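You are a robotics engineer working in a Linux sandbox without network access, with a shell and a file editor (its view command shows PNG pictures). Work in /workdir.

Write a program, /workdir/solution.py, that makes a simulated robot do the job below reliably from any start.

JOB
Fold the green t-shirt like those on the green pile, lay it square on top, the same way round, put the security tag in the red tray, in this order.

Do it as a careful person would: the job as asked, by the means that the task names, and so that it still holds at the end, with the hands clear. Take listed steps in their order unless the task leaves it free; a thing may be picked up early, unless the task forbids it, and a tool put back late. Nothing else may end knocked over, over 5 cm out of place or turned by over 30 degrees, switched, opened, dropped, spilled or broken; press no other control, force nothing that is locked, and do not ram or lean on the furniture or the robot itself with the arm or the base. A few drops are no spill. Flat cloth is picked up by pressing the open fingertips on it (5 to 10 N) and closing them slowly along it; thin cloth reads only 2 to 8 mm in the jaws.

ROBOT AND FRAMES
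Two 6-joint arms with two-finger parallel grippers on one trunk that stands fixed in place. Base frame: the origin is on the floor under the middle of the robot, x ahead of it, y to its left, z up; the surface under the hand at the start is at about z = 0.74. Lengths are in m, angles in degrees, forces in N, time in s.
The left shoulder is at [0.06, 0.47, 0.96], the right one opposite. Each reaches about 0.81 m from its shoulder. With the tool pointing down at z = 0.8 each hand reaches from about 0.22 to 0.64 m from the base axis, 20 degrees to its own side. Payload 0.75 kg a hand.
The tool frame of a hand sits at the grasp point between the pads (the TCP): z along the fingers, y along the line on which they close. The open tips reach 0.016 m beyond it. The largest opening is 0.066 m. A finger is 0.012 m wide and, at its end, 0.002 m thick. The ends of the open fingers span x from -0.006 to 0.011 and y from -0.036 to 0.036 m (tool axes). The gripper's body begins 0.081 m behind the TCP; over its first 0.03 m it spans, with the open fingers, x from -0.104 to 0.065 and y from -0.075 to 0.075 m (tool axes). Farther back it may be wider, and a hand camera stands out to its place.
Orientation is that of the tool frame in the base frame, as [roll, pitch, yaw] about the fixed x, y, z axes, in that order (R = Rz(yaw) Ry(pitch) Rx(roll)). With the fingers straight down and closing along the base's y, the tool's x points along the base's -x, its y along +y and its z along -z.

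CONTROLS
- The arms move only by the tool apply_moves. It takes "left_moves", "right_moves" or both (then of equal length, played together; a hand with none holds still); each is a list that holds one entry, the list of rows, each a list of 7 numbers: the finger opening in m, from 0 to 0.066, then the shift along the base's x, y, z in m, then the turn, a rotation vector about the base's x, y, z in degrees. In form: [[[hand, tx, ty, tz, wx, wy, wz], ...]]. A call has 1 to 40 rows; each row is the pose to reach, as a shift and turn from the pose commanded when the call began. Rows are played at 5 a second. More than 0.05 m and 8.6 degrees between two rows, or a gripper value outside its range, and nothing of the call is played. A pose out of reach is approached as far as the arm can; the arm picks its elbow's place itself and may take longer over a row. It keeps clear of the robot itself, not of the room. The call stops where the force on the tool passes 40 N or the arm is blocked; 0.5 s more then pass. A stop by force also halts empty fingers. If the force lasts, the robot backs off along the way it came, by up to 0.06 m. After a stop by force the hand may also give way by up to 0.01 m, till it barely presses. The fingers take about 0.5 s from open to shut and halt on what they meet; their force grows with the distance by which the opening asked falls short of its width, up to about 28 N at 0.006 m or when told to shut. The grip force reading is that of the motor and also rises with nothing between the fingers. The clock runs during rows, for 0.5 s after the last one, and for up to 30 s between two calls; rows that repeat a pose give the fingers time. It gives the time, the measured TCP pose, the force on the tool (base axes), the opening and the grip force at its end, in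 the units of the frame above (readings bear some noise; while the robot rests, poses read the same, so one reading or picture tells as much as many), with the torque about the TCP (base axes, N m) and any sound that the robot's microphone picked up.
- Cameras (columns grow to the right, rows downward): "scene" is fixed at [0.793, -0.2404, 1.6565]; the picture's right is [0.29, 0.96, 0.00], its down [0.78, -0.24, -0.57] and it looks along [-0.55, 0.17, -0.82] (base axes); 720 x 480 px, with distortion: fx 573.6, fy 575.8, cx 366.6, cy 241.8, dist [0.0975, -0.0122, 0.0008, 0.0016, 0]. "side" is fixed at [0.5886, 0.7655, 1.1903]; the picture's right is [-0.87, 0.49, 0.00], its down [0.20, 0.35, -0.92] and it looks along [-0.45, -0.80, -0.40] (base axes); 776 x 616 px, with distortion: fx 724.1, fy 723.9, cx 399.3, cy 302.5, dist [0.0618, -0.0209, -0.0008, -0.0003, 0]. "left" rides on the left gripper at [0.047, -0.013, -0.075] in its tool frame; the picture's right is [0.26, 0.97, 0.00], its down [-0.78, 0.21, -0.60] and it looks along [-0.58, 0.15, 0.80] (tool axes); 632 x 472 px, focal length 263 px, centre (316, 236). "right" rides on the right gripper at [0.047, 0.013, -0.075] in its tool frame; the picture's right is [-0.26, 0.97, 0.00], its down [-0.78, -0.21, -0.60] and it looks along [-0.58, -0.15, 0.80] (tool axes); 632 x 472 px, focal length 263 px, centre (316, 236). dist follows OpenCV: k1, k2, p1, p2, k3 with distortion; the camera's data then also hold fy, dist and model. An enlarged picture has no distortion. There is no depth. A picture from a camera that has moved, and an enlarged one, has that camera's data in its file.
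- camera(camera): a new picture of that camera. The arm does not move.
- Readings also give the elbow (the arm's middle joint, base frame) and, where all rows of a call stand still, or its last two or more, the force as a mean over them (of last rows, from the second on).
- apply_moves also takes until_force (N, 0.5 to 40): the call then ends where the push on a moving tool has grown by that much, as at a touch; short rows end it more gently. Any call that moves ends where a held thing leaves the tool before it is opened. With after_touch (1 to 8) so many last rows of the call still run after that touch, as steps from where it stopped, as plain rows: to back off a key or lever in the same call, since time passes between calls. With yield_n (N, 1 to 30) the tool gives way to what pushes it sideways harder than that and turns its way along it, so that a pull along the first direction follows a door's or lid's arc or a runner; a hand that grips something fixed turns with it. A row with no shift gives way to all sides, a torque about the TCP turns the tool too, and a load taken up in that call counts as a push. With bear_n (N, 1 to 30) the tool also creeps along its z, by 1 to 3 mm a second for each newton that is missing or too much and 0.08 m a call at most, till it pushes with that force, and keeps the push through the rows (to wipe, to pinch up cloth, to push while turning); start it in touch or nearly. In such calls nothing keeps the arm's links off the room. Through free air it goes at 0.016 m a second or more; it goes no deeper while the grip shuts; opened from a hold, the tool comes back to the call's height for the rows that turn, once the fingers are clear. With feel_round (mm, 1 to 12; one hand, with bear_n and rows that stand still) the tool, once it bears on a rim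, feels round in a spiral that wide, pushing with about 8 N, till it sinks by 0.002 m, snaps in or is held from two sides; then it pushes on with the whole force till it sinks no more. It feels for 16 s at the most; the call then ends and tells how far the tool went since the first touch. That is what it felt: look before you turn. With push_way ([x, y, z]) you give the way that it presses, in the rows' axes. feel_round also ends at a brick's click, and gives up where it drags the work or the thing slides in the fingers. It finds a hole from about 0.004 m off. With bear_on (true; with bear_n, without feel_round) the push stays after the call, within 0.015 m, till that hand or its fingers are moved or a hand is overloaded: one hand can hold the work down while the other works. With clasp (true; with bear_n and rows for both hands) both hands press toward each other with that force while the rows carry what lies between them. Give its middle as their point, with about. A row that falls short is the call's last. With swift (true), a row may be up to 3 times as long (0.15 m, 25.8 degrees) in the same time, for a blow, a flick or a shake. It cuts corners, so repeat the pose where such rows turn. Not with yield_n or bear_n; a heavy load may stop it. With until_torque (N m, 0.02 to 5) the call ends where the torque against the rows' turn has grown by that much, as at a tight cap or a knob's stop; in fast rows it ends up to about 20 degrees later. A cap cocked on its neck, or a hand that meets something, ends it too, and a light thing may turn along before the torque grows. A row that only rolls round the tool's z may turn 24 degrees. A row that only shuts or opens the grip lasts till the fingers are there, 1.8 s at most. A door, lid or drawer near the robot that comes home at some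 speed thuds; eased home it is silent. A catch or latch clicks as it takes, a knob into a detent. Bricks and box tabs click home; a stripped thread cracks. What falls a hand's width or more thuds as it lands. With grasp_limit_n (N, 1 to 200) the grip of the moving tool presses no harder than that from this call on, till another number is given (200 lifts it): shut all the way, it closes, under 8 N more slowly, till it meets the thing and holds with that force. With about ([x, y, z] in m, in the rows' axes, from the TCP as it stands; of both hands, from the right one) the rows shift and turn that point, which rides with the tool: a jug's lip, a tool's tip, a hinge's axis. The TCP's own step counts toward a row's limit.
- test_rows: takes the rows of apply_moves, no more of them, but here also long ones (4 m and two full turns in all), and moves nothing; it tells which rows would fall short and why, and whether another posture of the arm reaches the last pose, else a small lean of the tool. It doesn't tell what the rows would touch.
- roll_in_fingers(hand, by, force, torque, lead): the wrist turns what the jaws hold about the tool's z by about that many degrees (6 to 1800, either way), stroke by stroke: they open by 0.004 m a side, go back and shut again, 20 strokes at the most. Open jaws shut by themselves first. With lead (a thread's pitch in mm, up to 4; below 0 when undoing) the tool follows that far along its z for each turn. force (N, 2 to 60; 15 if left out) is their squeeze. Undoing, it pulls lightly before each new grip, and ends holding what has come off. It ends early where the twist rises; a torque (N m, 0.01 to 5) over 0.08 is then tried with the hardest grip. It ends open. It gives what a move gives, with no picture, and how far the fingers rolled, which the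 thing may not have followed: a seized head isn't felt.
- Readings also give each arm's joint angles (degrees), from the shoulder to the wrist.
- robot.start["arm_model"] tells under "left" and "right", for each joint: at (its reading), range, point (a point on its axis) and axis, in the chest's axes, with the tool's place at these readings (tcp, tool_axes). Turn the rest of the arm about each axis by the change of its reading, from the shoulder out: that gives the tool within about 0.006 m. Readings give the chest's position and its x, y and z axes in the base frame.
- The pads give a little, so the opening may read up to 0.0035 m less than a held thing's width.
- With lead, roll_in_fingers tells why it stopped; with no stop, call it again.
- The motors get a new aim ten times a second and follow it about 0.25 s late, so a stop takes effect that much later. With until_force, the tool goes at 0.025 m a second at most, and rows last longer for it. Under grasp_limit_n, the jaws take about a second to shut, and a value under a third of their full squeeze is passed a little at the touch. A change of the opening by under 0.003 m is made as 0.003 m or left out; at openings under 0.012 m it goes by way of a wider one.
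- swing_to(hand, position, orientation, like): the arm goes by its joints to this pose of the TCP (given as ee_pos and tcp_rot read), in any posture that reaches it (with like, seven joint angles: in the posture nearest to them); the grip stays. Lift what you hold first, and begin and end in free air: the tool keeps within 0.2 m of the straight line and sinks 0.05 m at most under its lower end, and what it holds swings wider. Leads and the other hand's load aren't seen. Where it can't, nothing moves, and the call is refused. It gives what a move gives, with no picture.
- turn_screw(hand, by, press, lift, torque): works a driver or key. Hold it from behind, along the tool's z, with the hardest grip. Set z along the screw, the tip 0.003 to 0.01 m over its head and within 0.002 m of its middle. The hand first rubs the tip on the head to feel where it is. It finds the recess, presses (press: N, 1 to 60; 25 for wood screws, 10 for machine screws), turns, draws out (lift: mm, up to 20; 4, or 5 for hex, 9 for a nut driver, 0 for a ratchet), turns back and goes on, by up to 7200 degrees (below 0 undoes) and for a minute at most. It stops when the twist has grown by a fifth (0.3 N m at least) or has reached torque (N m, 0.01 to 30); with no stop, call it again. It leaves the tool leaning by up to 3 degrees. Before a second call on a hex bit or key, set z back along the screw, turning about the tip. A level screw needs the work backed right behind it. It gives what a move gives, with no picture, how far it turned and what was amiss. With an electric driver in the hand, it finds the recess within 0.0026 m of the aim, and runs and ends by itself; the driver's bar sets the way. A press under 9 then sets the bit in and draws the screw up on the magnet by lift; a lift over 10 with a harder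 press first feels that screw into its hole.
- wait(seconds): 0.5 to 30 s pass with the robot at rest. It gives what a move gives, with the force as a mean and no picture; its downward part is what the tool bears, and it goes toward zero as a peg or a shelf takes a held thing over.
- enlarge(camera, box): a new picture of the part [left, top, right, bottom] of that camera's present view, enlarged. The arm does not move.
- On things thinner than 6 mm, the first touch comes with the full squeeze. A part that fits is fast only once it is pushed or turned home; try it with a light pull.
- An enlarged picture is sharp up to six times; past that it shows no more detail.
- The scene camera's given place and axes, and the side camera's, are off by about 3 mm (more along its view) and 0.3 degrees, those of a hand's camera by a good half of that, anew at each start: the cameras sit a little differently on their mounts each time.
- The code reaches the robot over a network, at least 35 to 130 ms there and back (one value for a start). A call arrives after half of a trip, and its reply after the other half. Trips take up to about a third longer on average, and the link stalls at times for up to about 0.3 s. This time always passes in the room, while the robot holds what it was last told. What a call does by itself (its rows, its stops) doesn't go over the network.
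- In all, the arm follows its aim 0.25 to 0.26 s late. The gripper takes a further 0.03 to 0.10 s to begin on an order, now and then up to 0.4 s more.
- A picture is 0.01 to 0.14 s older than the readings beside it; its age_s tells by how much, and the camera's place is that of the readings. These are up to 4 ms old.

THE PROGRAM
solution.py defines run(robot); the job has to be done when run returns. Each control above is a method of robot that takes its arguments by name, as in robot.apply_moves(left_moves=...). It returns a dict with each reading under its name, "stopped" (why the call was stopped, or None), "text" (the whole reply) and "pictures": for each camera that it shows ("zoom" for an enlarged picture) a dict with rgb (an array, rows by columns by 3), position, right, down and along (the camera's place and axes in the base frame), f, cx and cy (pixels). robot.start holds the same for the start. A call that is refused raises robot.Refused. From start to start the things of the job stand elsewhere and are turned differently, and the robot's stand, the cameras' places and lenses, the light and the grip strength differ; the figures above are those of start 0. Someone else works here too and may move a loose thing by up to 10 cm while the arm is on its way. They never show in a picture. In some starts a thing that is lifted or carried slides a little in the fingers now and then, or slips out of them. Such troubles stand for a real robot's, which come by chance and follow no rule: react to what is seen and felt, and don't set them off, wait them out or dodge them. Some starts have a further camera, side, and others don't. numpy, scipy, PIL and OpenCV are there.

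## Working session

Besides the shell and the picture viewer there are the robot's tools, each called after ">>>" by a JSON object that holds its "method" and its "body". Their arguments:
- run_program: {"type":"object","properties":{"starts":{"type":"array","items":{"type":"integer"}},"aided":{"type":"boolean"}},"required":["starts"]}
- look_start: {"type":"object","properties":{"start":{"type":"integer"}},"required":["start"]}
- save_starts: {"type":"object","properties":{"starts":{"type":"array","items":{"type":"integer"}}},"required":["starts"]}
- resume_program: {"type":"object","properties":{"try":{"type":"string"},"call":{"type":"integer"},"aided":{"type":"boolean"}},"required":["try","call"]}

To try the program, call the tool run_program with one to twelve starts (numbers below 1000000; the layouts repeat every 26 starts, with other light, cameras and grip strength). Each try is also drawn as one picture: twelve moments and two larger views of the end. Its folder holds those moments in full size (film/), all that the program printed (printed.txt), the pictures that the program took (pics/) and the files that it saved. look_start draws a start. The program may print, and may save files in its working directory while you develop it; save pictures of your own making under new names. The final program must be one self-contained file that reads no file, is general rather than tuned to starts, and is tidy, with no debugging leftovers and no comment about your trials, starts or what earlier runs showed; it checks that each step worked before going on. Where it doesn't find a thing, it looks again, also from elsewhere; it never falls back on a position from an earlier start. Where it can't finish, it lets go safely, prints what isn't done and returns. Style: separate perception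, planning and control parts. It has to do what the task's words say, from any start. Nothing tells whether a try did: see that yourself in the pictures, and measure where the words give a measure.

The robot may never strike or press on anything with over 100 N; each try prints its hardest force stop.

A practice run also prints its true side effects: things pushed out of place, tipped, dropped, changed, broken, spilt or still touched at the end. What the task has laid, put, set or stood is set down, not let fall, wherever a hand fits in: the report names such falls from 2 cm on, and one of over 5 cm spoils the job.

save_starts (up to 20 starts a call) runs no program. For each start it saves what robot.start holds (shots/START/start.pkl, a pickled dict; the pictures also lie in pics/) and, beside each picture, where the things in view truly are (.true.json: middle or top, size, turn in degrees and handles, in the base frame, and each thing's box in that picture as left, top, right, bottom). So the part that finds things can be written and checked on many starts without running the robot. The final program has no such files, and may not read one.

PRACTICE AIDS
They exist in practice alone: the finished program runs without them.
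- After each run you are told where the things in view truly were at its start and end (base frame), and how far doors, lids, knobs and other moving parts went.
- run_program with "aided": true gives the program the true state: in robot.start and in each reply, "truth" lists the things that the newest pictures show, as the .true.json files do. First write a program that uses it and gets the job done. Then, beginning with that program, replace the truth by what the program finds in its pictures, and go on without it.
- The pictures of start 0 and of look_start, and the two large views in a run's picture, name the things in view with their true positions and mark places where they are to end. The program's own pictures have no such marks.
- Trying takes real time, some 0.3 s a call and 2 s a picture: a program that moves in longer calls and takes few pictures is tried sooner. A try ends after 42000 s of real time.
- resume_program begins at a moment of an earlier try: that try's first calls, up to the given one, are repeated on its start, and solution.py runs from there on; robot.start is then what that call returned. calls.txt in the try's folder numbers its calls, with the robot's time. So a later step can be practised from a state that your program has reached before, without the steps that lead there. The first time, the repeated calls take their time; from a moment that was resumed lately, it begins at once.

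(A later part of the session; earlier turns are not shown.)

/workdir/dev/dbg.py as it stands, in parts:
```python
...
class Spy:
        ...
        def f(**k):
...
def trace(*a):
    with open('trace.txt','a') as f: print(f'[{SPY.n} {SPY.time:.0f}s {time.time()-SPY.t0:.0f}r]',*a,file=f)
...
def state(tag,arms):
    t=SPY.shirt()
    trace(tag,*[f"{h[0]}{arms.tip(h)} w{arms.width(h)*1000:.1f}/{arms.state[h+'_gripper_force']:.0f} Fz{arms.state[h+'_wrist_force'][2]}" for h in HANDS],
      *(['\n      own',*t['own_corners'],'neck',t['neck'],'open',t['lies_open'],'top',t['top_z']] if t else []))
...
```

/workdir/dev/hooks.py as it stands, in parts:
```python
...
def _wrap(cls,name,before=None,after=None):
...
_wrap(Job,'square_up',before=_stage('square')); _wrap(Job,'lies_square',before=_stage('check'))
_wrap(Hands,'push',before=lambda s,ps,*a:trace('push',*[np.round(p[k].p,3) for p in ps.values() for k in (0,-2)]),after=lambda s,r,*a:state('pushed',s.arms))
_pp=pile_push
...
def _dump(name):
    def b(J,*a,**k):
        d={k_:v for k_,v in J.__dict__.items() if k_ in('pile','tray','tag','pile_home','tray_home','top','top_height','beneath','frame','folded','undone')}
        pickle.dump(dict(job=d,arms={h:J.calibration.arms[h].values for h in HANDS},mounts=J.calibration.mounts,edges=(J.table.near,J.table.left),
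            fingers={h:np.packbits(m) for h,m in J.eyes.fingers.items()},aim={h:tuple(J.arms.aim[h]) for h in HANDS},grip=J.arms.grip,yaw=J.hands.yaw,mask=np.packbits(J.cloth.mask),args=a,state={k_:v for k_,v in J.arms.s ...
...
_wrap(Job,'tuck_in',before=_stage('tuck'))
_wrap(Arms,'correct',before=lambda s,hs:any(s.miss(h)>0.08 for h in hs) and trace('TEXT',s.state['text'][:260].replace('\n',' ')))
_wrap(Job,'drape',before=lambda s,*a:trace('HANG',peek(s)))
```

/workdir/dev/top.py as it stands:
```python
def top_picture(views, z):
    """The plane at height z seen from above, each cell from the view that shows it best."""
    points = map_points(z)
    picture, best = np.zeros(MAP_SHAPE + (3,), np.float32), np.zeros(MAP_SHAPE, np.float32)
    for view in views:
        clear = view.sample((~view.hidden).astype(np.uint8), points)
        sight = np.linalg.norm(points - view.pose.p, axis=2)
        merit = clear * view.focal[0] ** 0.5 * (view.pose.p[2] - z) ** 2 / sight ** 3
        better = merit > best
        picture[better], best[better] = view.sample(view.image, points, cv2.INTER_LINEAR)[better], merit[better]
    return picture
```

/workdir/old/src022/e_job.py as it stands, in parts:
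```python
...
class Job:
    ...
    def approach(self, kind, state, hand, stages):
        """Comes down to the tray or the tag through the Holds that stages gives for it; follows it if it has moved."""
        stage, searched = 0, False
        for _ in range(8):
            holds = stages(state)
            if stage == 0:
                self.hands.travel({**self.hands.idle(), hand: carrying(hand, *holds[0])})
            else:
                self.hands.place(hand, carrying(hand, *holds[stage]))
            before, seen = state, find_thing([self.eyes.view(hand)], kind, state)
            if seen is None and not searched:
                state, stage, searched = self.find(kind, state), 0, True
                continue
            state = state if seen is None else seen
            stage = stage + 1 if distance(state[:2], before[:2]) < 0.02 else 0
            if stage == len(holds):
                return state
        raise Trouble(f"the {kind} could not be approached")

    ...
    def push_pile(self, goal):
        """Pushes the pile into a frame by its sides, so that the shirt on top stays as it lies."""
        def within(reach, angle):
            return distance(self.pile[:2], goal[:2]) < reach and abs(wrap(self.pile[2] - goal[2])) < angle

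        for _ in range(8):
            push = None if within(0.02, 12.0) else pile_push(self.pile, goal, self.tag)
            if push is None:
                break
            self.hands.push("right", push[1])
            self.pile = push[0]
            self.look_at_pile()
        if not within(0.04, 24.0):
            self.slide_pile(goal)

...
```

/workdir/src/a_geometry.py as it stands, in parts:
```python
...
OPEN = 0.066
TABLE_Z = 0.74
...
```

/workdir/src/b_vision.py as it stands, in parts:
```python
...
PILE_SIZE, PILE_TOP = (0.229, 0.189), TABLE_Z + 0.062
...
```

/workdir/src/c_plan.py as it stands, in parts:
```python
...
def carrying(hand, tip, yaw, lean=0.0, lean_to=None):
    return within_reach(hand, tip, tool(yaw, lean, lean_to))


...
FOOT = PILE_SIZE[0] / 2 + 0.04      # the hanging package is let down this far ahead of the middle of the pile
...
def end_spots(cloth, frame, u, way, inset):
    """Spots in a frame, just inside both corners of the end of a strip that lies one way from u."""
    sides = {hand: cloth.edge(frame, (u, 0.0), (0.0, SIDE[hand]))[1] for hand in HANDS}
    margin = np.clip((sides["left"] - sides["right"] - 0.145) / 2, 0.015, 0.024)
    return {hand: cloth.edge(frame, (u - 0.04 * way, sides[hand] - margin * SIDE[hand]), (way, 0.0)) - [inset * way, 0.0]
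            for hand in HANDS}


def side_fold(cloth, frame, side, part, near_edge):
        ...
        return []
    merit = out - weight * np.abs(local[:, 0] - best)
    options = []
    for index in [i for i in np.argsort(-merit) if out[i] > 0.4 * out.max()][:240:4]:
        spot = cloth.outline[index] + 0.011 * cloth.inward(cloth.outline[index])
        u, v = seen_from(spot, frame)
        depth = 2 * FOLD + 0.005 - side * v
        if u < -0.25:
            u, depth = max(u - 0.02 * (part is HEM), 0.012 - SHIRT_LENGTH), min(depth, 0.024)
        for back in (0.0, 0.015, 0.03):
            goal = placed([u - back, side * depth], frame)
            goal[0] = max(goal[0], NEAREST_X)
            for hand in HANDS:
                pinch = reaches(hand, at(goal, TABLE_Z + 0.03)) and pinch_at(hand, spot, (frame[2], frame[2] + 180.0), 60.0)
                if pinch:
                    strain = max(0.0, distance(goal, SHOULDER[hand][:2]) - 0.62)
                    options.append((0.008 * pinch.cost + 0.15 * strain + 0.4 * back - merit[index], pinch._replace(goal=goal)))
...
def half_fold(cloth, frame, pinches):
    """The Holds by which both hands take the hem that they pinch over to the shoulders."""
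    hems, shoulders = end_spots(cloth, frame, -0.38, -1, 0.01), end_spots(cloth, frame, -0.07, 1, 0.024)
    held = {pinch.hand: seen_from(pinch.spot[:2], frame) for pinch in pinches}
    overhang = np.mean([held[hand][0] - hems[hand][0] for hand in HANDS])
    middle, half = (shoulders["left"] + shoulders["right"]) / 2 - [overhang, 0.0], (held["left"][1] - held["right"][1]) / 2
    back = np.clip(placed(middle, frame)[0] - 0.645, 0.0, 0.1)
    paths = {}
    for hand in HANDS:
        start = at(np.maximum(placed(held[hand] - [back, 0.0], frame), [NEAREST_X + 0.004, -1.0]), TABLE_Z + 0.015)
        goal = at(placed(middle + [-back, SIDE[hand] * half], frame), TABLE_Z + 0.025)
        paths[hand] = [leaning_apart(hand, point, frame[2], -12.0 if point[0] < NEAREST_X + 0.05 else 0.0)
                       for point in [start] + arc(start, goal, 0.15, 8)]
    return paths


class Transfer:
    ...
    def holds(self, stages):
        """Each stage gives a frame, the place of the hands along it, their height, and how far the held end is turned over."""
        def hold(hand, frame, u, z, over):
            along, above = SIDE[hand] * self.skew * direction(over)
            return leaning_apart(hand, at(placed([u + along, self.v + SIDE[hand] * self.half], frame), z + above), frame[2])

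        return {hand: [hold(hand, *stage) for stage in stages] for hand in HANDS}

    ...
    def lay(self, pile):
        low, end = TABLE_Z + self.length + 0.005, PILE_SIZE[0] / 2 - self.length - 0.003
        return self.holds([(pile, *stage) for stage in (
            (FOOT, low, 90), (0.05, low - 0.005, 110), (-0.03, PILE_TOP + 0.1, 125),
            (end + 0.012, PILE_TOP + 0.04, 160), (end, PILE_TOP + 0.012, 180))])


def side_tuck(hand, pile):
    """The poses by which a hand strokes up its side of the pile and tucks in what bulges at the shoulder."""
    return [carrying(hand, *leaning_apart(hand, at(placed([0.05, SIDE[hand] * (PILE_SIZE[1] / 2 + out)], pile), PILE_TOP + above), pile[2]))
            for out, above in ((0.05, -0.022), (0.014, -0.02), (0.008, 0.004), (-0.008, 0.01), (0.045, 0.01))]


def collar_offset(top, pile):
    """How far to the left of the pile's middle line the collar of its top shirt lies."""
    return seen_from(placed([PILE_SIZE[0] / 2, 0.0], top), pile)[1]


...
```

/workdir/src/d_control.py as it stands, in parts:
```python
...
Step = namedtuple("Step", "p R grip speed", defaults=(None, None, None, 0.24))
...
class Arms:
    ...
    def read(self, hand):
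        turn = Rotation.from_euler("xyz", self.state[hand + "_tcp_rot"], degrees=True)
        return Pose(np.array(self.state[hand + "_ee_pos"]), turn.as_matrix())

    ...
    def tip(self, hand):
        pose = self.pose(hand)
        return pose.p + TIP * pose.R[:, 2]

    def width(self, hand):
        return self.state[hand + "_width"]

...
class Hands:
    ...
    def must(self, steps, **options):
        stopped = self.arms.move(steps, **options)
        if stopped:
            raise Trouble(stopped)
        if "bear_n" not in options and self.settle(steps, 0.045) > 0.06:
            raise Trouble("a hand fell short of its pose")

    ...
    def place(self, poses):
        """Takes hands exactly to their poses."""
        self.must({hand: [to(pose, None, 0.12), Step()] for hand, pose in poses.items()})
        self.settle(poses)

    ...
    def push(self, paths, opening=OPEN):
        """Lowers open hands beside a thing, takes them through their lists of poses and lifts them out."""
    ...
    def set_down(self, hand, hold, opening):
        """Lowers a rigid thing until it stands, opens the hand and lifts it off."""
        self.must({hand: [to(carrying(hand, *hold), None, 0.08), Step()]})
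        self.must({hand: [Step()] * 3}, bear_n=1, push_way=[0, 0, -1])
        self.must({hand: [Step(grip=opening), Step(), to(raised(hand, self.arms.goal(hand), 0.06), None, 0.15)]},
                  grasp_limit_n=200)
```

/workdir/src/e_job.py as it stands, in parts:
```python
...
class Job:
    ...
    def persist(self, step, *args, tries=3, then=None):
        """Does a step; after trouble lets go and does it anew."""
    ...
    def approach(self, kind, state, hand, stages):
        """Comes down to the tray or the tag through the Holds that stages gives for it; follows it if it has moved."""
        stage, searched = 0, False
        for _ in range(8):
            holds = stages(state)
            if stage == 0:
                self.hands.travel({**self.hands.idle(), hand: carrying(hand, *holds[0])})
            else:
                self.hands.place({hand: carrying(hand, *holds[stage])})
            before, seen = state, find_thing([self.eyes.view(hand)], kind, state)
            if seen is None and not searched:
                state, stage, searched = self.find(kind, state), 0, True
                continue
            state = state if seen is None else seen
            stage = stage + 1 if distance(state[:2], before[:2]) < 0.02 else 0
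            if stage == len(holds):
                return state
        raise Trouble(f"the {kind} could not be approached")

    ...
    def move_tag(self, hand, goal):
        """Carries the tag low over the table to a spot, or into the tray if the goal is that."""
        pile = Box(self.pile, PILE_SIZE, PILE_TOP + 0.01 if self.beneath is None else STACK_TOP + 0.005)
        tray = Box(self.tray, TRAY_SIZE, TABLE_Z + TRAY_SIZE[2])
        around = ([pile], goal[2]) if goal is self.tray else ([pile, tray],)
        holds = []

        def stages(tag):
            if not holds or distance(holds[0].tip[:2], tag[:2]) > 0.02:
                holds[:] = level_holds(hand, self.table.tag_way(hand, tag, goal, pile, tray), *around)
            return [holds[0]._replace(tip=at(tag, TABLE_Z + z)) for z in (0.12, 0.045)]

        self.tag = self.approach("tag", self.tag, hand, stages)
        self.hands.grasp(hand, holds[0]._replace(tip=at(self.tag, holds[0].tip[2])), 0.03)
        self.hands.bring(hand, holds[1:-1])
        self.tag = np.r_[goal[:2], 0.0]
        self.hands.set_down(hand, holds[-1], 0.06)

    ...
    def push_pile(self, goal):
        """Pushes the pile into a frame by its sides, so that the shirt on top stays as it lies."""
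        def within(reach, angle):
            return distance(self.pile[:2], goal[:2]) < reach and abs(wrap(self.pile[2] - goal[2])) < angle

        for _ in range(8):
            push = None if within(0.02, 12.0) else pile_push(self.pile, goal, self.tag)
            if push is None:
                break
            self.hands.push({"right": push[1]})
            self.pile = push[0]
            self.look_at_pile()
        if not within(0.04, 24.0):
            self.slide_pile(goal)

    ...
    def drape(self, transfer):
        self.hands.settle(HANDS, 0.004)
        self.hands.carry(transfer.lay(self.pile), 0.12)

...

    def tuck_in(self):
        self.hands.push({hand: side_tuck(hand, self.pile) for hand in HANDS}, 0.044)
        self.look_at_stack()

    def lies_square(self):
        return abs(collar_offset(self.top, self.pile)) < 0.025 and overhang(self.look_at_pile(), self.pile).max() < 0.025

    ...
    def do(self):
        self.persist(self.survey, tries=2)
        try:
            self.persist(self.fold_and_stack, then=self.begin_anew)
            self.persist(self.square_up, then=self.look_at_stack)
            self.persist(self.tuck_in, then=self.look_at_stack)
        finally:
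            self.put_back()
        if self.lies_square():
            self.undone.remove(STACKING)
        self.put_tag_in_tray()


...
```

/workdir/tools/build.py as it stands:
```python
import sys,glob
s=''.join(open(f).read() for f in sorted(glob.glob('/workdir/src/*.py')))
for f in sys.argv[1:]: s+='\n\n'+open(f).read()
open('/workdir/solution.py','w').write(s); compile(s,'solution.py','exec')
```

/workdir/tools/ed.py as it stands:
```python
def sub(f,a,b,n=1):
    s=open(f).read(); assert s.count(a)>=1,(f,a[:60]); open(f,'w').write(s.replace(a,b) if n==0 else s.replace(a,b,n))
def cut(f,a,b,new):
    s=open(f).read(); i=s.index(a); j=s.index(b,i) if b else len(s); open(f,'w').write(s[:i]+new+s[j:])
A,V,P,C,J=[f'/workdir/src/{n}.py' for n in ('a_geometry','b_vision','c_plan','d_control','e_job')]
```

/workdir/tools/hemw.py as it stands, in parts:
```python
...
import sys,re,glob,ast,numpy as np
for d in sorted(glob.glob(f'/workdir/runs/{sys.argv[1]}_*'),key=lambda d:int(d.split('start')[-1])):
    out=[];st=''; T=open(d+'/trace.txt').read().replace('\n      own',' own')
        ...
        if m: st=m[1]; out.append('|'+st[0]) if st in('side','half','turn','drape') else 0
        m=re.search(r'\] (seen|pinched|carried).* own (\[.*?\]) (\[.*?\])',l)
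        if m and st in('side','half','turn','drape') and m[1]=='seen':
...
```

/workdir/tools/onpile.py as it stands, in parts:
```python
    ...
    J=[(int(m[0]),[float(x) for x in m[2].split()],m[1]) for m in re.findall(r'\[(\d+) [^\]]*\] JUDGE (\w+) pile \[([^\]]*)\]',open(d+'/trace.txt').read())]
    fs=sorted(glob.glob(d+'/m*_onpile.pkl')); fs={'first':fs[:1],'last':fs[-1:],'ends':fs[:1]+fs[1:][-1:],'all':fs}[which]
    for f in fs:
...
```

```bash
cd /workdir && python3 - <<'E'
exec(open('/workdir/tools/ed.py').read())
sub('tools/onpile.py',"fs={'first'","tk=[f for f in fs if min(J,key=lambda j:abs(j[0]-int(f.split('/')[-1][1:4])))[2]=='tuck']; fs={'tuck':fs[:1]+tk[-1:]+fs[-1:],'first'")
E
python3 tools/onpile.py 023 tuck 200; for s in 113 117 118 127; do echo S$s; grep -E "== (drape|tuck|back|square)|  true|slide \[|pushplan" runs/023_start$s/trace.txt | sed -n '/== drape/,$p' | sed "s/('red tr.*)//; s/('securi[^)]*)//; s/'folded', //g" | cut -c1-190 | grep -v "true \[[, ]*\]" | head -16; done
```

```text
S113
[220 370s 2027r] == drape
[220 370s 2027r] slide [  0.569  -0.5   -19.   ] [ 0.407 -0.169] 0.802 31.32
[228 387s 2050r]   true [, ([0.409, -0.181, 0.792], -78.0), ]
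[243 426s 2625r]   true [, ([0.409, -0.181, 0.792], -78.0), ([0.416, -0.182, 0.771], -77.0), ]
[247 429s 2628r] == square
[247 429s 2628r] == tuck
[256 446s 2672r]   true [, ([0.433, -0.175, 0.792], -59.0), ]
[260 450s 2676r] == back
[260 450s 2676r] pushplan [ 0.412 -0.177 12.   ] -> [  0.489  -0.329 -18.   ] goal [  0.569  -0.5   -19.   ]
[270 470s 2721r]   true [, ([0.471, -0.332, 0.792], -99.0), ]
[270 470s 2721r] pushplan [  0.456  -0.317 -29.   ] -> [  0.556  -0.454 -19.   ] goal [  0.569  -0.5   -19.   ]
[279 486s 2762r] pushplan [  0.571  -0.432 -10.   ] -> [  0.565  -0.5   -20.   ] goal [  0.569  -0.5   -19.   ]
[289 505s 2792r]   true [, ([0.561, -0.512, 0.792], -103.0), ]
[289 505s 2792r] pushplan [  0.547  -0.495 -34.   ] -> [  0.564  -0.507 -19.   ] goal [  0.569  -0.5   -19.   ]
[299 520s 2814r]   true [, ([0.583, -0.526, 0.792], -92.0), ]
[329 558s 2845r]   true [, ([0.563, -0.52, 0.771], -101.0), ([0.583, -0.526, 0.792], -92.0), ]
S117
[176 298s 1565r] == drape
[176 298s 1565r] slide [  0.586  -0.43  -11.   ] [ 0.405 -0.16 ] 0.802 22.68
[184 314s 1585r]   true [, ([0.416, -0.171, 0.792], -79.0), ]
[210 361s 2194r]   true [, ([0.416, -0.171, 0.792], -79.0), ]
[214 365s 2198r] == square
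[228 387s 2440r] == tuck
[241 406s 2500r] == back
[241 406s 2500r] pushplan [ 0.412 -0.168 11.   ] -> [ 0.5   -0.314 -9.   ] goal [  0.586  -0.43  -11.   ]
[251 427s 2624r] pushplan [  0.46   -0.334 -23.   ] -> [  0.594  -0.439 -13.   ] goal [  0.586  -0.43  -11.   ]
S118
[171 276s 1312r] == drape
[171 276s 1312r] slide [ 0.545 -0.501 11.   ] [ 0.408 -0.159] 0.802 0.0
[179 293s 1332r]   true [, ([0.409, -0.17, 0.792], -77.0), ]
[193 330s 1727r]   true [, ([0.409, -0.17, 0.792], -77.0), ]
[197 334s 1730r] == square
[197 334s 1730r] == tuck
[211 354s 1800r] == back
[211 354s 1800r] pushplan [ 0.416 -0.172 12.   ] -> [ 0.479 -0.33  12.   ] goal [ 0.545 -0.501 11.   ]
[220 373s 2002r]   true [, ([0.465, -0.317, 0.792], -82.0), ]
[220 373s 2003r] pushplan [ 0.449 -0.326 -3.   ] -> [ 0.52  -0.481 12.   ] goal [ 0.545 -0.501 11.   ]
[229 393s 2115r] pushplan [ 0.517 -0.488  7.   ] -> [ 0.536 -0.495 12.   ] goal [ 0.545 -0.501 11.   ]
[238 406s 2144r] pushplan [ 0.517 -0.488  7.   ] -> [ 0.536 -0.495 12.   ] goal [ 0.545 -0.501 11.   ]
[248 420s 2181r] pushplan [ 0.517 -0.488  8.   ] -> [ 0.536 -0.495 13.   ] goal [ 0.545 -0.501 11.   ]
[257 433s 2201r] pushplan [ 0.517 -0.488  7.   ] -> [ 0.536 -0.495 12.   ] goal [ 0.545 -0.501 11.   ]
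[266 447s 2221r] pushplan [ 0.516 -0.488  7.   ] -> [ 0.535 -0.495 12.   ] goal [ 0.545 -0.501 11.   ]
[276 461s 2257r] pushplan [ 0.517 -0.488  8.   ] -> [ 0.536 -0.495 13.   ] goal [ 0.545 -0.501 11.   ]
S127
[200 340s 1752r] == drape
[200 340s 1752r] slide [ 0.544 -0.499 -9.   ] [ 0.407 -0.179] 0.802 20.520000000000003
[208 358s 1775r]   true [, ([0.411, -0.191, 0.792], -77.0), ]
[223 397s 2492r]   true [, ([0.411, -0.191, 0.792], -77.0), ([0.418, -0.193, 0.771], -76.0), ]
[227 401s 2496r] == square
[227 401s 2496r] == tuck
[241 423s 2552r] == back
[241 423s 2552r] pushplan [ 0.412 -0.188 13.   ] -> [ 0.479 -0.345 -7.   ] goal [ 0.544 -0.499 -9.   ]
[251 444s 2673r]   true [, ([0.495, -0.353, 0.792], -83.0), ]
[251 444s 2673r] pushplan [  0.456  -0.365 -19.   ] -> [ 0.503 -0.528 -9.   ] goal [ 0.544 -0.499 -9.   ]
[260 464s 2730r]   true [, ([0.529, -0.526, 0.792], -76.0), ]
[260 464s 2731r] pushplan [  0.492  -0.543 -13.   ] -> [ 0.537 -0.491 -8.   ] goal [ 0.544 -0.499 -9.   ]
[269 480s 2765r]   true [, ([0.563, -0.479, 0.792], -80.0), ]
[296 515s 2793r]   true [, ([0.522, -0.489, 0.771], -94.0), ([0.563, -0.479, 0.792], -80.0), ([0.523, -0.489, 0.75], -92.0)]
```

View /workdir/view/a.png

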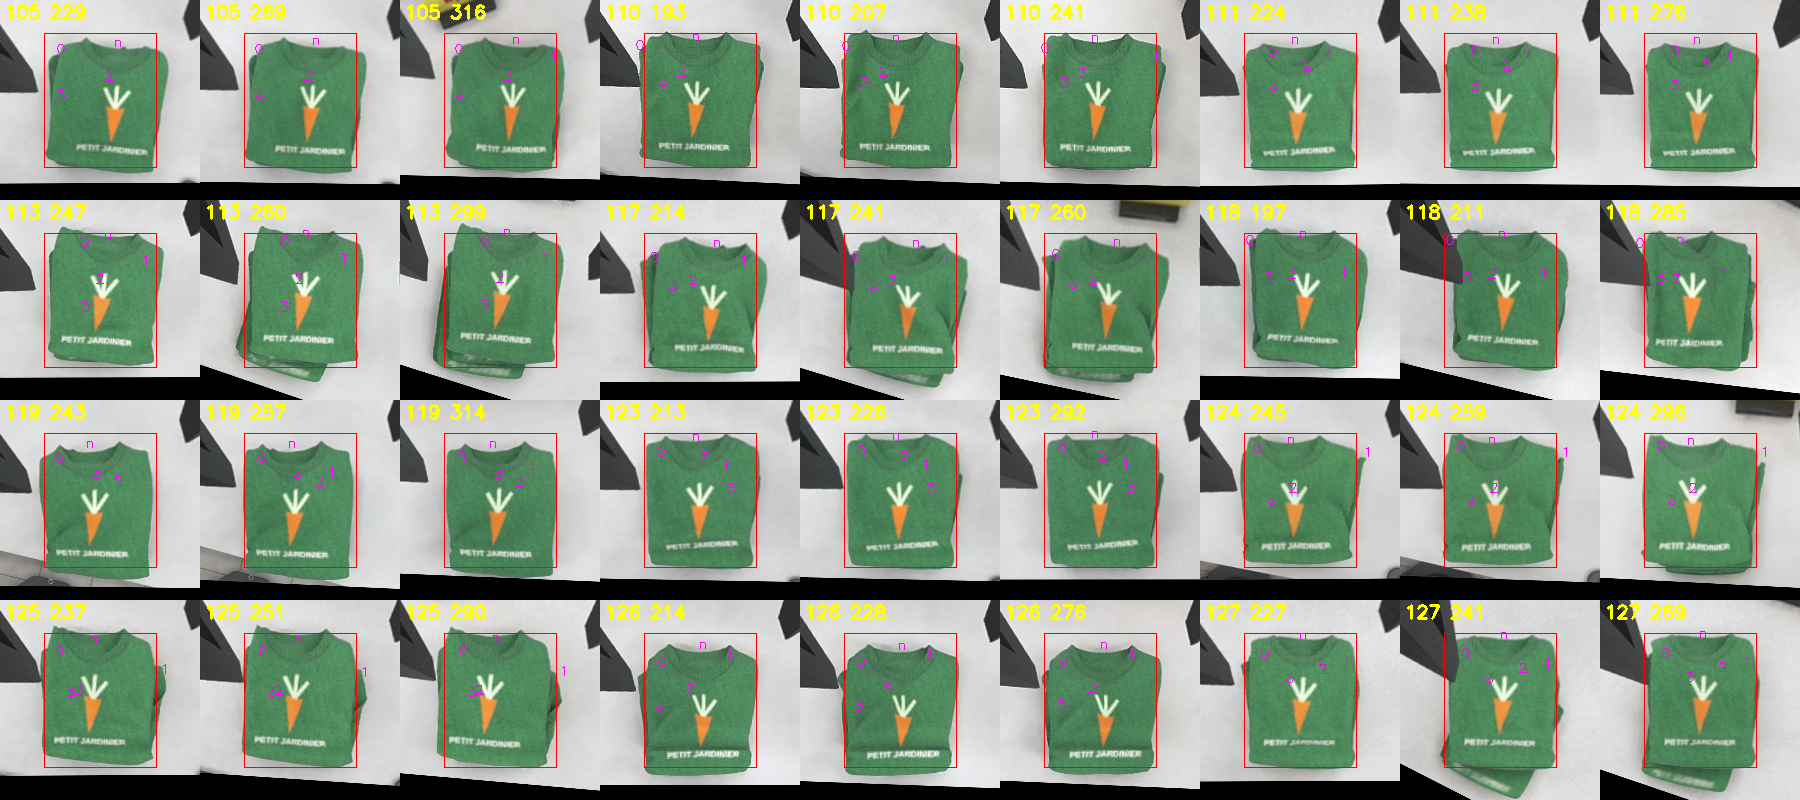

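```bash
cd /workdir && cat > tools/corn.py <<'E'
"""corn.py RUN: hem corners (u,v mm) in the strip, at the half pinch, in the package, hanging, laid"""
import sys,re,glob,ast,numpy as np
def sf(p,f):
    c,s=np.cos(np.radians(f[2])),np.sin(np.radians(f[2])); d=np.array(p[:2])-f[:2]; return np.round(1000*np.array([c*d[0]+s*d[1],-s*d[0]+c*d[1]])).astype(int)
fl=lambda s:np.array(s.split(),float)
for d in sorted(glob.glob(f'/workdir/runs/{sys.argv[1]}_*'),key=lambda d:int(d.split('start')[-1])):
    T=open(d+'/trace.txt').read().replace('\n      own',' own')
    if '== drape' not in T: continue
    own=lambda t,k,i=-1:[ast.literal_eval(x) for x in re.findall(r'\] '+k+r'.* own (\[.*?\]) (\[.*?\])',t)[i]]
    a=T.split('== half')[0]; f=fl(re.findall(r'strip \[(.*?)\]',a)[-1]); o=[sf(p,f) for p in own(a,'seen')]
    b=T.split('== drape')[0]; g=fl(re.findall(r'box \[(.*?)\]',b)[-1]); q=[sf(p,g) for p in own(b,'seen')]; size=fl(re.findall(r'box \[.*?\] \[(.*?)\]',b)[-1])
    h=ast.literal_eval(re.search(r'HANG (\{.*\})',T)[1]); m=re.search(r'JUDGE drape.* neck (\[.*?\]) own (\[\[.*?\]\])',T); l=ast.literal_eval(m[2])
    s=lambda v:','.join(str(x) for x in v)
    print(d.split('start')[-1],'strip',s(o[0]),s(o[1]),'pack',s((1000*size).astype(int)),s(q[0]),s(q[1]),'hands',*map(s,h['hands']),'hang',s(h['own'][0]),s(h['own'][1]),'n',s(h['neck']),'laid',s(l[0]),s(l[1]),'n',m[1])
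E
python3 tools/corn.py 023; cat tools/hang.py | head -12 | cut -c1-250; ls runs/023_start124/pics | grep -E "scene|side"
```

```text
105 strip -432,-55 -412,41 pack 213,182 -101,49 -94,-36 hands 150,73,210 154,-72,217 hang 132,54,16 149,-63,27 n 190,-10,11 laid 87,69 74,-98 n [99, -28]
110 strip -445,-58 -426,30 pack 216,177 -118,39 -102,-31 hands 150,70,210 153,-66,204 hang 148,82,9 144,-50,16 n 169,30,2 laid 94,104 74,-91 n [109, 8]
111 strip -409,-19 -421,26 pack 210,175 -94,13 -74,-10 hands 148,70,205 153,-70,207 hang 140,31,22 150,-30,31 n 169,11,7 laid 82,47 75,-47 n [103, 11]
113 strip -424,-52 -412,11 pack 209,182 -103,0 -80,-46 hands 147,71,200 154,-73,206 hang 127,18,11 145,-48,36 n 169,9,3 laid 98,27 68,-76 n [111, -11]
117 strip -428,-44 -419,27 pack 219,179 -92,37 -91,-24 hands 150,72,217 155,-74,216 hang 128,54,30 153,-51,33 n 173,-8,10 laid 74,80 68,-73 n [99, -27]
118 strip -444,-47 -422,31 pack 217,175 -118,21 -83,-62 hands 152,73,210 155,-72,211 hang 136,61,10 163,-56,70 n 175,20,10 laid 101,87 46,-73 n [113, -3]
119 strip -417,-36 -414,32 pack 220,179 -91,33 -60,-20 hands 150,73,214 153,-73,227 hang 139,49,43 156,-39,56 n 171,16,10 laid 71,72 49,-50 n [97, 19]
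123 strip -424,-37 -399,32 pack 218,174 -102,27 -52,-39 hands 152,70,216 156,-72,211 hang 147,48,24 141,-25,55 n 175,13,0 laid 82,67 59,-42 n [109, 9]
124 strip -417,-46 -428,38 pack 210,184 -106,52 -115,-48 hands 147,74,206 155,-71,207 hang 129,60,19 138,-80,14 n 169,20,11 laid 89,75 82,-114 n [103, 17]
125 strip -450,-55 -437,35 pack 215,177 -114,27 -96,-40 hands 153,75,213 155,-70,215 hang 129,54,18 116,-83,39 n 165,12,2 laid 83,69 52,-108 n [106, 12]
126 strip -407,-41 -411,20 pack 212,174 -89,40 -92,-16 hands 151,72,208 155,-71,204 hang 138,40,34 150,-48,27 n 171,-5,10 laid 65,66 76,-50 n [95, -3]
127 strip -431,-69 -407,26 pack 216,171 -93,54 -71,-34 hands 149,68,209 155,-69,214 hang 125,55,32 141,-58,41 n 173,6,1 laid 79,61 61,-79 n [111, -4]
"""hang.py RUN starts [cam] [n] [w]: the last n pictures of a fixed camera, cropped to the dock"""
import sys,re,json,glob,cv2,numpy as np
run=sys.argv[1]; cam=sys.argv[3] if len(sys.argv)>3 else 'scene'; n=int(sys.argv[4]) if len(sys.argv)>4 else 3; w=int(sys.argv[5]) if len(sys.argv)>5 else 300; ims=[]
for s in sys.argv[2].split(','):
    d=f'/workdir/runs/{run}_start{s}'; dock=[float(x) for x in re.findall(r'dock \[([^\]]*)\]',open(d+'/trace.txt').read())[-1].split()]
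    for f in sorted(glob.glob(f'{d}/pics/*_{cam}.png'))[-n:]:
        im=cv2.imread(f)
        if cam!='zoom':
            j=json.load(open(f[:-3]+'json')); p=np.array([dock[0]+0.1,dock[1],0.89])-j['position']; l=[p@np.array(j[k]) for k in('right','down','along')]; f_=j.get('f',j.get('fx'))
            c=(l[0]/l[2]*f_+j['cx'],l[1]/l[2]*f_+j['cy']); r=int(0.19/l[2]*f_); im=cv2.getRectSubPix(im,(2*r,2*r),c)
        im=cv2.resize(im,(w,w),interpolation=cv2.INTER_CUBIC if cam!='zoom' else cv2.INTER_AREA); cv2.putText(im,s+' '+f.split('/')[-1][:3],(2,14),0,0.5,(0,0,255),1); ims.append(im)
k=n*max(1,1800//w//n); ims+=[ims[0]*0]*(-len(ims)%k); cv2.imwrite('/workdir/view/a.png',np.vstack([np.hstack(ims[i:i+k]) for i in range(0,len(ims),k)]))
000_scene.json
000_scene.png
000_side.json
000_side.png
014_scene.json
014_scene.png
015_side.json
015_side.png
268_scene.json
268_scene.png
```

```bash
cd /workdir && grep -vE "^ +own" runs/023_start118/trace.txt | sed -n '/== tuck/,/== tray/p' | grep -E "push |pushed|STACK|JUDGE|\] pile|slide" | cut -c1-135 | awk '!/STACK/' | head -44; echo; grep -vE "^ +own" runs/023_start119/trace.txt | sed -n '/== check/,$p' | grep -vE "JUDGE|STACK" | sed "s/('folded[^)]*), //g" | cut -c1-170 | tail -22
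```

```text
[197 334s 1730r] push [ 0.433 -0.013  0.794] [ 0.445 -0.069  0.826] [ 0.496 -0.311  0.794] [ 0.484 -0.254  0.826]
[203 346s 1793r] pushed l[ 0.434 -0.028  0.92 ] w43.9/0 Fz-4.7 r[ 0.494 -0.297  0.929] w43.9/0 Fz-4.7 
[207 351s 1797r] pile [ 0.419 -0.135 24.   ] 0.83
[211 354s 1800r] JUDGE tuck pile [ 0.413 -0.132 26.   ] corners [[-93, 86], [-118, -82], [87, -107], [112, 81]] neck [114, -2] own [[10
[211 354s 1800r] push [ 0.373 -0.05   0.768] [ 0.442 -0.235  0.768]
[216 368s 1997r] pushed l[0.33  0.401 1.061] w66.0/0 Fz2.6 r[ 0.438 -0.216  0.87 ] w65.9/0 Fz-5.1 
[220 373s 2002r] pile [ 0.449 -0.326 -3.   ] 0.843
[220 373s 2002r] JUDGE back pile [ 0.465 -0.317  8.   ] corners [[-93, 105], [-122, -46], [98, -67], [115, 98]] neck [104, 41] own [[97
[220 373s 2003r] push [ 0.411 -0.196  0.768] [ 0.455 -0.392  0.768]
[225 388s 2110r] pushed l[0.33  0.399 1.061] w66.0/0 Fz2.8 r[ 0.447 -0.372  0.869] w65.9/0 Fz-4.5 
[229 393s 2115r] pile [ 0.517 -0.488  7.   ] 0.843
[229 393s 2115r] JUDGE back pile [ 0.531 -0.469 19.   ] corners [[-102, 91], [-121, -51], [98, -72], [115, 94]] neck [103, 36] own [[97
[229 393s 2115r] push [ 0.366 -0.472  0.769] [ 0.411 -0.486  0.768]
[234 402s 2140r] pushed l[0.33 0.4  1.06] w66.0/0 Fz2.8 r[ 0.382 -0.49   0.874] w65.9/0 Fz-5.5 
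[238 406s 2144r] pile [ 0.517 -0.488  7.   ] 0.843
[238 406s 2144r] JUDGE back pile [ 0.531 -0.469 19.   ] corners [[-102, 91], [-121, -51], [98, -72], [115, 94]] neck [103, 36] own [[97
[238 406s 2144r] push [ 0.366 -0.472  0.769] [ 0.411 -0.486  0.768]
[244 417s 2177r] pushed l[0.33 0.4  1.06] w66.0/0 Fz2.6 r[ 0.388 -0.489  0.875] w65.9/0 Fz-5.4 
[248 420s 2181r] pile [ 0.517 -0.488  8.   ] 0.844
[248 420s 2181r] JUDGE back pile [ 0.531 -0.469 19.   ] corners [[-102, 91], [-120, -53], [98, -72], [115, 94]] neck [103, 36] own [[97
[248 420s 2181r] push [ 0.366 -0.474  0.769] [ 0.411 -0.488  0.768]
[253 430s 2197r] pushed l[0.33 0.4  1.06] w66.0/0 Fz1.2 r[ 0.38  -0.492  0.874] w65.9/0 Fz-4.4 
[257 433s 2200r] pile [ 0.517 -0.488  7.   ] 0.844
[257 433s 2200r] JUDGE back pile [ 0.531 -0.469 19.   ] corners [[-102, 91], [-120, -53], [98, -72], [115, 94]] neck [103, 36] own [[97
[257 433s 2201r] push [ 0.366 -0.472  0.769] [ 0.41  -0.486  0.768]
[262 443s 2217r] pushed l[0.329 0.4   1.06 ] w66.0/0 Fz-0.5 r[ 0.381 -0.49   0.872] w65.9/0 Fz-5.0 
[266 447s 2221r] pile [ 0.516 -0.488  7.   ] 0.843
[266 447s 2221r] JUDGE back pile [ 0.531 -0.469 19.   ] corners [[-102, 91], [-120, -53], [98, -72], [115, 94]] neck [103, 36] own [[97
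[266 447s 2221r] push [ 0.366 -0.472  0.769] [ 0.41  -0.487  0.768]
[272 457s 2253r] pushed l[0.329 0.4   1.06 ] w66.0/0 Fz0.2 r[ 0.387 -0.491  0.875] w65.9/0 Fz-5.4 
[276 461s 2256r] pile [ 0.517 -0.488  8.   ] 0.844
[276 461s 2257r] JUDGE back pile [ 0.531 -0.469 19.   ] corners [[-102, 91], [-120, -53], [98, -72], [115, 94]] neck [103, 36] own [[97
[276 461s 2257r] push [ 0.366 -0.474  0.769] [ 0.411 -0.488  0.768]
[281 470s 2274r] pushed l[0.33 0.4  1.06] w66.0/0 Fz0.6 r[ 0.381 -0.493  0.875] w65.9/0 Fz-4.7 
[285 474s 2277r] pile [ 0.517 -0.488  8.   ] 0.846
[285 474s 2277r] JUDGE back pile [ 0.531 -0.469 19.   ] corners [[-102, 91], [-120, -53], [98, -72], [115, 94]] neck [103, 36] own [[97

[310 515s 2687r] == check
[314 519s 2690r] pile [  0.585  -0.587 -21.   ] 0.831
[314 519s 2690r]   true [('securi', [0.368, -0.682, 0.751], -74.0), ('red tr', [0.483, 0.243, 0.755], -108.0)]
[318 526s 2695r] found tray [  0.481   0.241 -18.881]
[318 526s 2695r]   true [('securi', [0.368, -0.682, 0.751], -74.0), ('red tr', [0.483, 0.243, 0.755], -108.0), ('folded', [0.592, -0.586, 0.771], -105.0)]
[322 531s 2699r] found tag [ 0.359 -0.686 47.607]
[322 531s 2699r]   true [('securi', [0.368, -0.682, 0.751], -74.0), ('red tr', [0.483, 0.243, 0.755], -108.0), ('folded', [0.596, -0.578, 0.75], -106.0)]
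[322 531s 2699r] == tag
[328 537s 2704r] approached tag [ 0.36  -0.686 -6.878]
[332 542s 2707r] grasped right [ 0.357 -0.687  0.741] 0.0445
[343 563s 2723r] found tray [  0.481   0.241 -18.881]
[343 563s 2723r]   true [('securi', [0.388, -0.004, 0.751], -74.0), ('red tr', [0.483, 0.243, 0.755], -108.0), ('folded', [0.592, -0.586, 0.771], -105.0)]
[349 570s 2729r] found tag [ 0.384 -0.006 -4.634]
[349 570s 2729r]   true [('securi', [0.388, -0.004, 0.751], -74.0), ('red tr', [0.483, 0.243, 0.755], -108.0)]
[349 570s 2729r] == tag
[355 578s 2734r] approached tag [ 0.387 -0.003 51.526]
[358 581s 2737r] grasped left [ 0.386 -0.002  0.74 ] 0.0445
[368 596s 2748r] found tray [  0.481   0.241 -19.014]
[368 596s 2748r]   true [('securi', [0.482, 0.236, 0.755], -74.0), ('red tr', [0.483, 0.243, 0.755], -108.0), ('folded', [0.592, -0.586, 0.771], -105.0)]
[372 603s 2753r] found tag [ 0.481  0.234 67.439]
[372 603s 2753r]   true [('securi', [0.482, 0.236, 0.755], -74.0), ('red tr', [0.483, 0.243, 0.755], -108.0), ('folded', [0.592, -0.586, 0.771], -105.0)]
```

```bash
cd /workdir && python3 - <<'E'
import cv2,glob,numpy as np
fs=sorted(glob.glob('runs/023_start118/pics/*_right.png')); fs=[f for f in fs if 204<=int(f.split('/')[-1][:3])<=300]
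print([f.split('/')[-1][:3] for f in fs])
fs=[fs[i] for i in (1,4,5,7,8,9,18,19) if i<len(fs)]
ims=[cv2.putText(cv2.resize(cv2.imread(f),(400,300),interpolation=cv2.INTER_AREA),f.split('/')[-1][:3],(3,15),0,0.5,(0,0,255),1) for f in fs]
ims+=[ims[0]*0]*(-len(ims)%4)
cv2.imwrite('view/a.png',np.vstack([np.hstack(ims[i:i+4]) for i in range(0,len(ims),4)]))
E
```

```text
['207', '210', '213', '223', '225', '227', '229', '238', '240', '242', '244', '252', '254', '262', '264', '272', '274', '282', '285', '292', '294']
```

View /workdir/view/a.png

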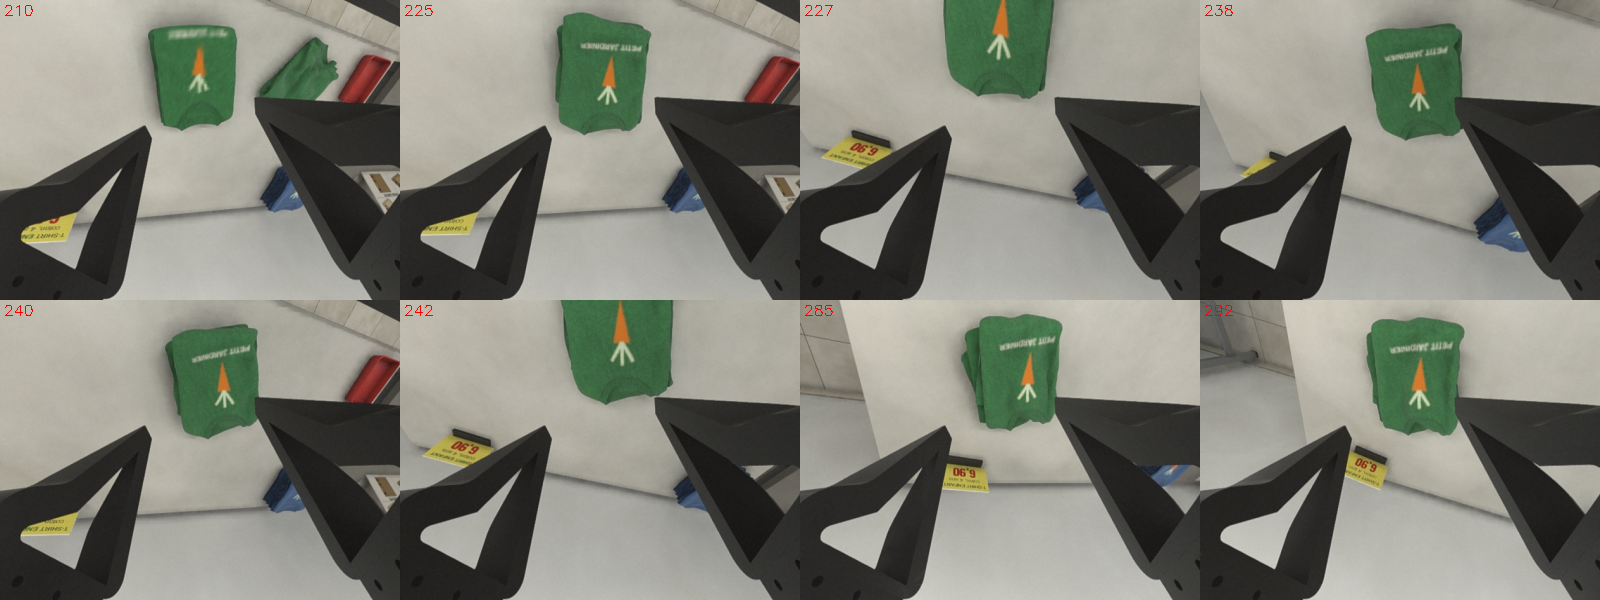

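```bash
cd /workdir && python3 - <<'E'
exec(open('/workdir/tools/ed.py').read())
import shutil
shutil.copy('old/src022/d_control.py',C)
cut(P,"def side_tuck(","def collar_offset(","")
cut(J,"    def tuck_in(self):","    def lies_square(","")
sub(J,"            self.persist(self.tuck_in, then=self.look_at_stack)\n","")
sub(J,"self.hands.place({hand: carrying(hand, *holds[stage])})","self.hands.place(hand, carrying(hand, *holds[stage]))")
sub(J,'self.hands.push({"right": push[1]})','self.hands.push("right", push[1])')
sub('dev/hooks.py',"before=lambda s,ps,*a:trace('push',*[np.round(p[k].p,3) for p in ps.values() for k in (0,-2)])","before=lambda s,h,p:trace('push',np.round(p[0].p,3),np.round(p[-2].p,3))")
sub('dev/hooks.py',"s.state['text'][:260]","' '.join(l for l in s.state['text'].split('\\n') if not l.startswith(('left_','right_','chest','time_s')))[:400]")
sub(P,"min(depth, 0.024)","min(depth, 0.011)")
sub(P,"""    margin = np.clip((sides["left"] - sides["right"] - 0.145) / 2, 0.015, 0.024)
""","""    margin = np.interp(sides["left"] - sides["right"], (0.135, 0.15, 0.175, 0.193), (0.008, 0.015, 0.015, 0.024))
""")
sub(P,"end_spots(cloth, frame, -0.07, 1, 0.024)","end_spots(cloth, frame, -0.07, 1, 0.042)")
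sub(P,"""        low, end = TABLE_Z + self.length + 0.005, PILE_SIZE[0] / 2 - self.length - 0.003
        return self.holds([(pile, *stage) for stage in (
            (FOOT, low, 90), (0.05, low - 0.005, 110), (-0.03, PILE_TOP + 0.1, 125),
""","""        touch, end = PILE_TOP + self.length - 0.015, PILE_SIZE[0] / 2 - self.length - 0.002
        return self.holds([(pile, *stage) for stage in (
            (0.1, touch, 90), (0.045, touch - 0.03, 110), (-0.03, PILE_TOP + 0.105, 125),
""")
sub(J,"self.hands.set_down(hand, holds[-1], 0.06)","self.hands.set_down(hand, holds[-1], OPEN)")
sub(C,"self.must({hand: [Step()] * 3}, bear_n=1,","self.must({hand: [Step()] * 5}, bear_n=1,")
E
cat >> dev/hooks.py <<'E'
_wrap(Hands,'must',before=lambda s,st,**k:k.get('bear_n')==1 and trace('setdown0',[np.round(s.arms.tip(h),3) for h in st]),after=lambda s,r,st,**k:k.get('bear_n')==1 and trace('setdown1',[(np.round(s.arms.tip(h),3),s.arms.width(h)) for h in st]))
E
sed -i "/'tuck_in'/d" dev/hooks.py; python3 tools/build.py dev/top.py dev/dbg.py dev/hooks.py; (timeout 500 python3 tools/mock.py 15 2>&1 | tail -2; grep -E "LETGO|Traceback|Error" /tmp/mock/15/trace.txt | tail -8 | cut -c1-100 | tr '\n' ' '); grep -B3 -A3 "TEXT time_s: 311.3" runs/023*/trace.txt | grep -v " own " | cut -c10-190
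```

```text
reach fetch left [0.48 0.13 1.12] [(3, -3)]
ok 424.80000000000024
start124/trace.txt-[180 309s 1496r] carried l[0.629 0.136 0.759] w2.5/17 Fz3.5 r[ 0.645 -0.005  0.77 ] w3.0/14 Fz4.9 
start124/trace.txt-[181 311s 1520r] NOTE n: row 3 (row 3: joint 2 at its end (1 is at the shoulder); short by 0.011 m and 0.0 degrees)
start124/trace.txt:[181 311s 1520r] TEXT time_s: 311.3 left_ee_pos: [0.628, 0.1457, 0.7667] left_tcp_rot: [173.2, 27.7, 93.5] left_wrist_force: [-16.3, 6.9, 2.9] left_wrist_torque: 
start124/trace.txt-[181 311s 1520r] FAR right [-0.02  -0.003 -0.087] [ 0.65 -0.01  0.87]
start124/trace.txt-[181 311s 1520r] FAR left [-0.009  0.004 -0.101] [0.64 0.14 0.87]
start124/trace.txt-[183 315s 1538r] NOTE  as far as the arm can: row 7 (row 7: the arm is stretched; short by 0.027 m and 3.0 degrees)
```

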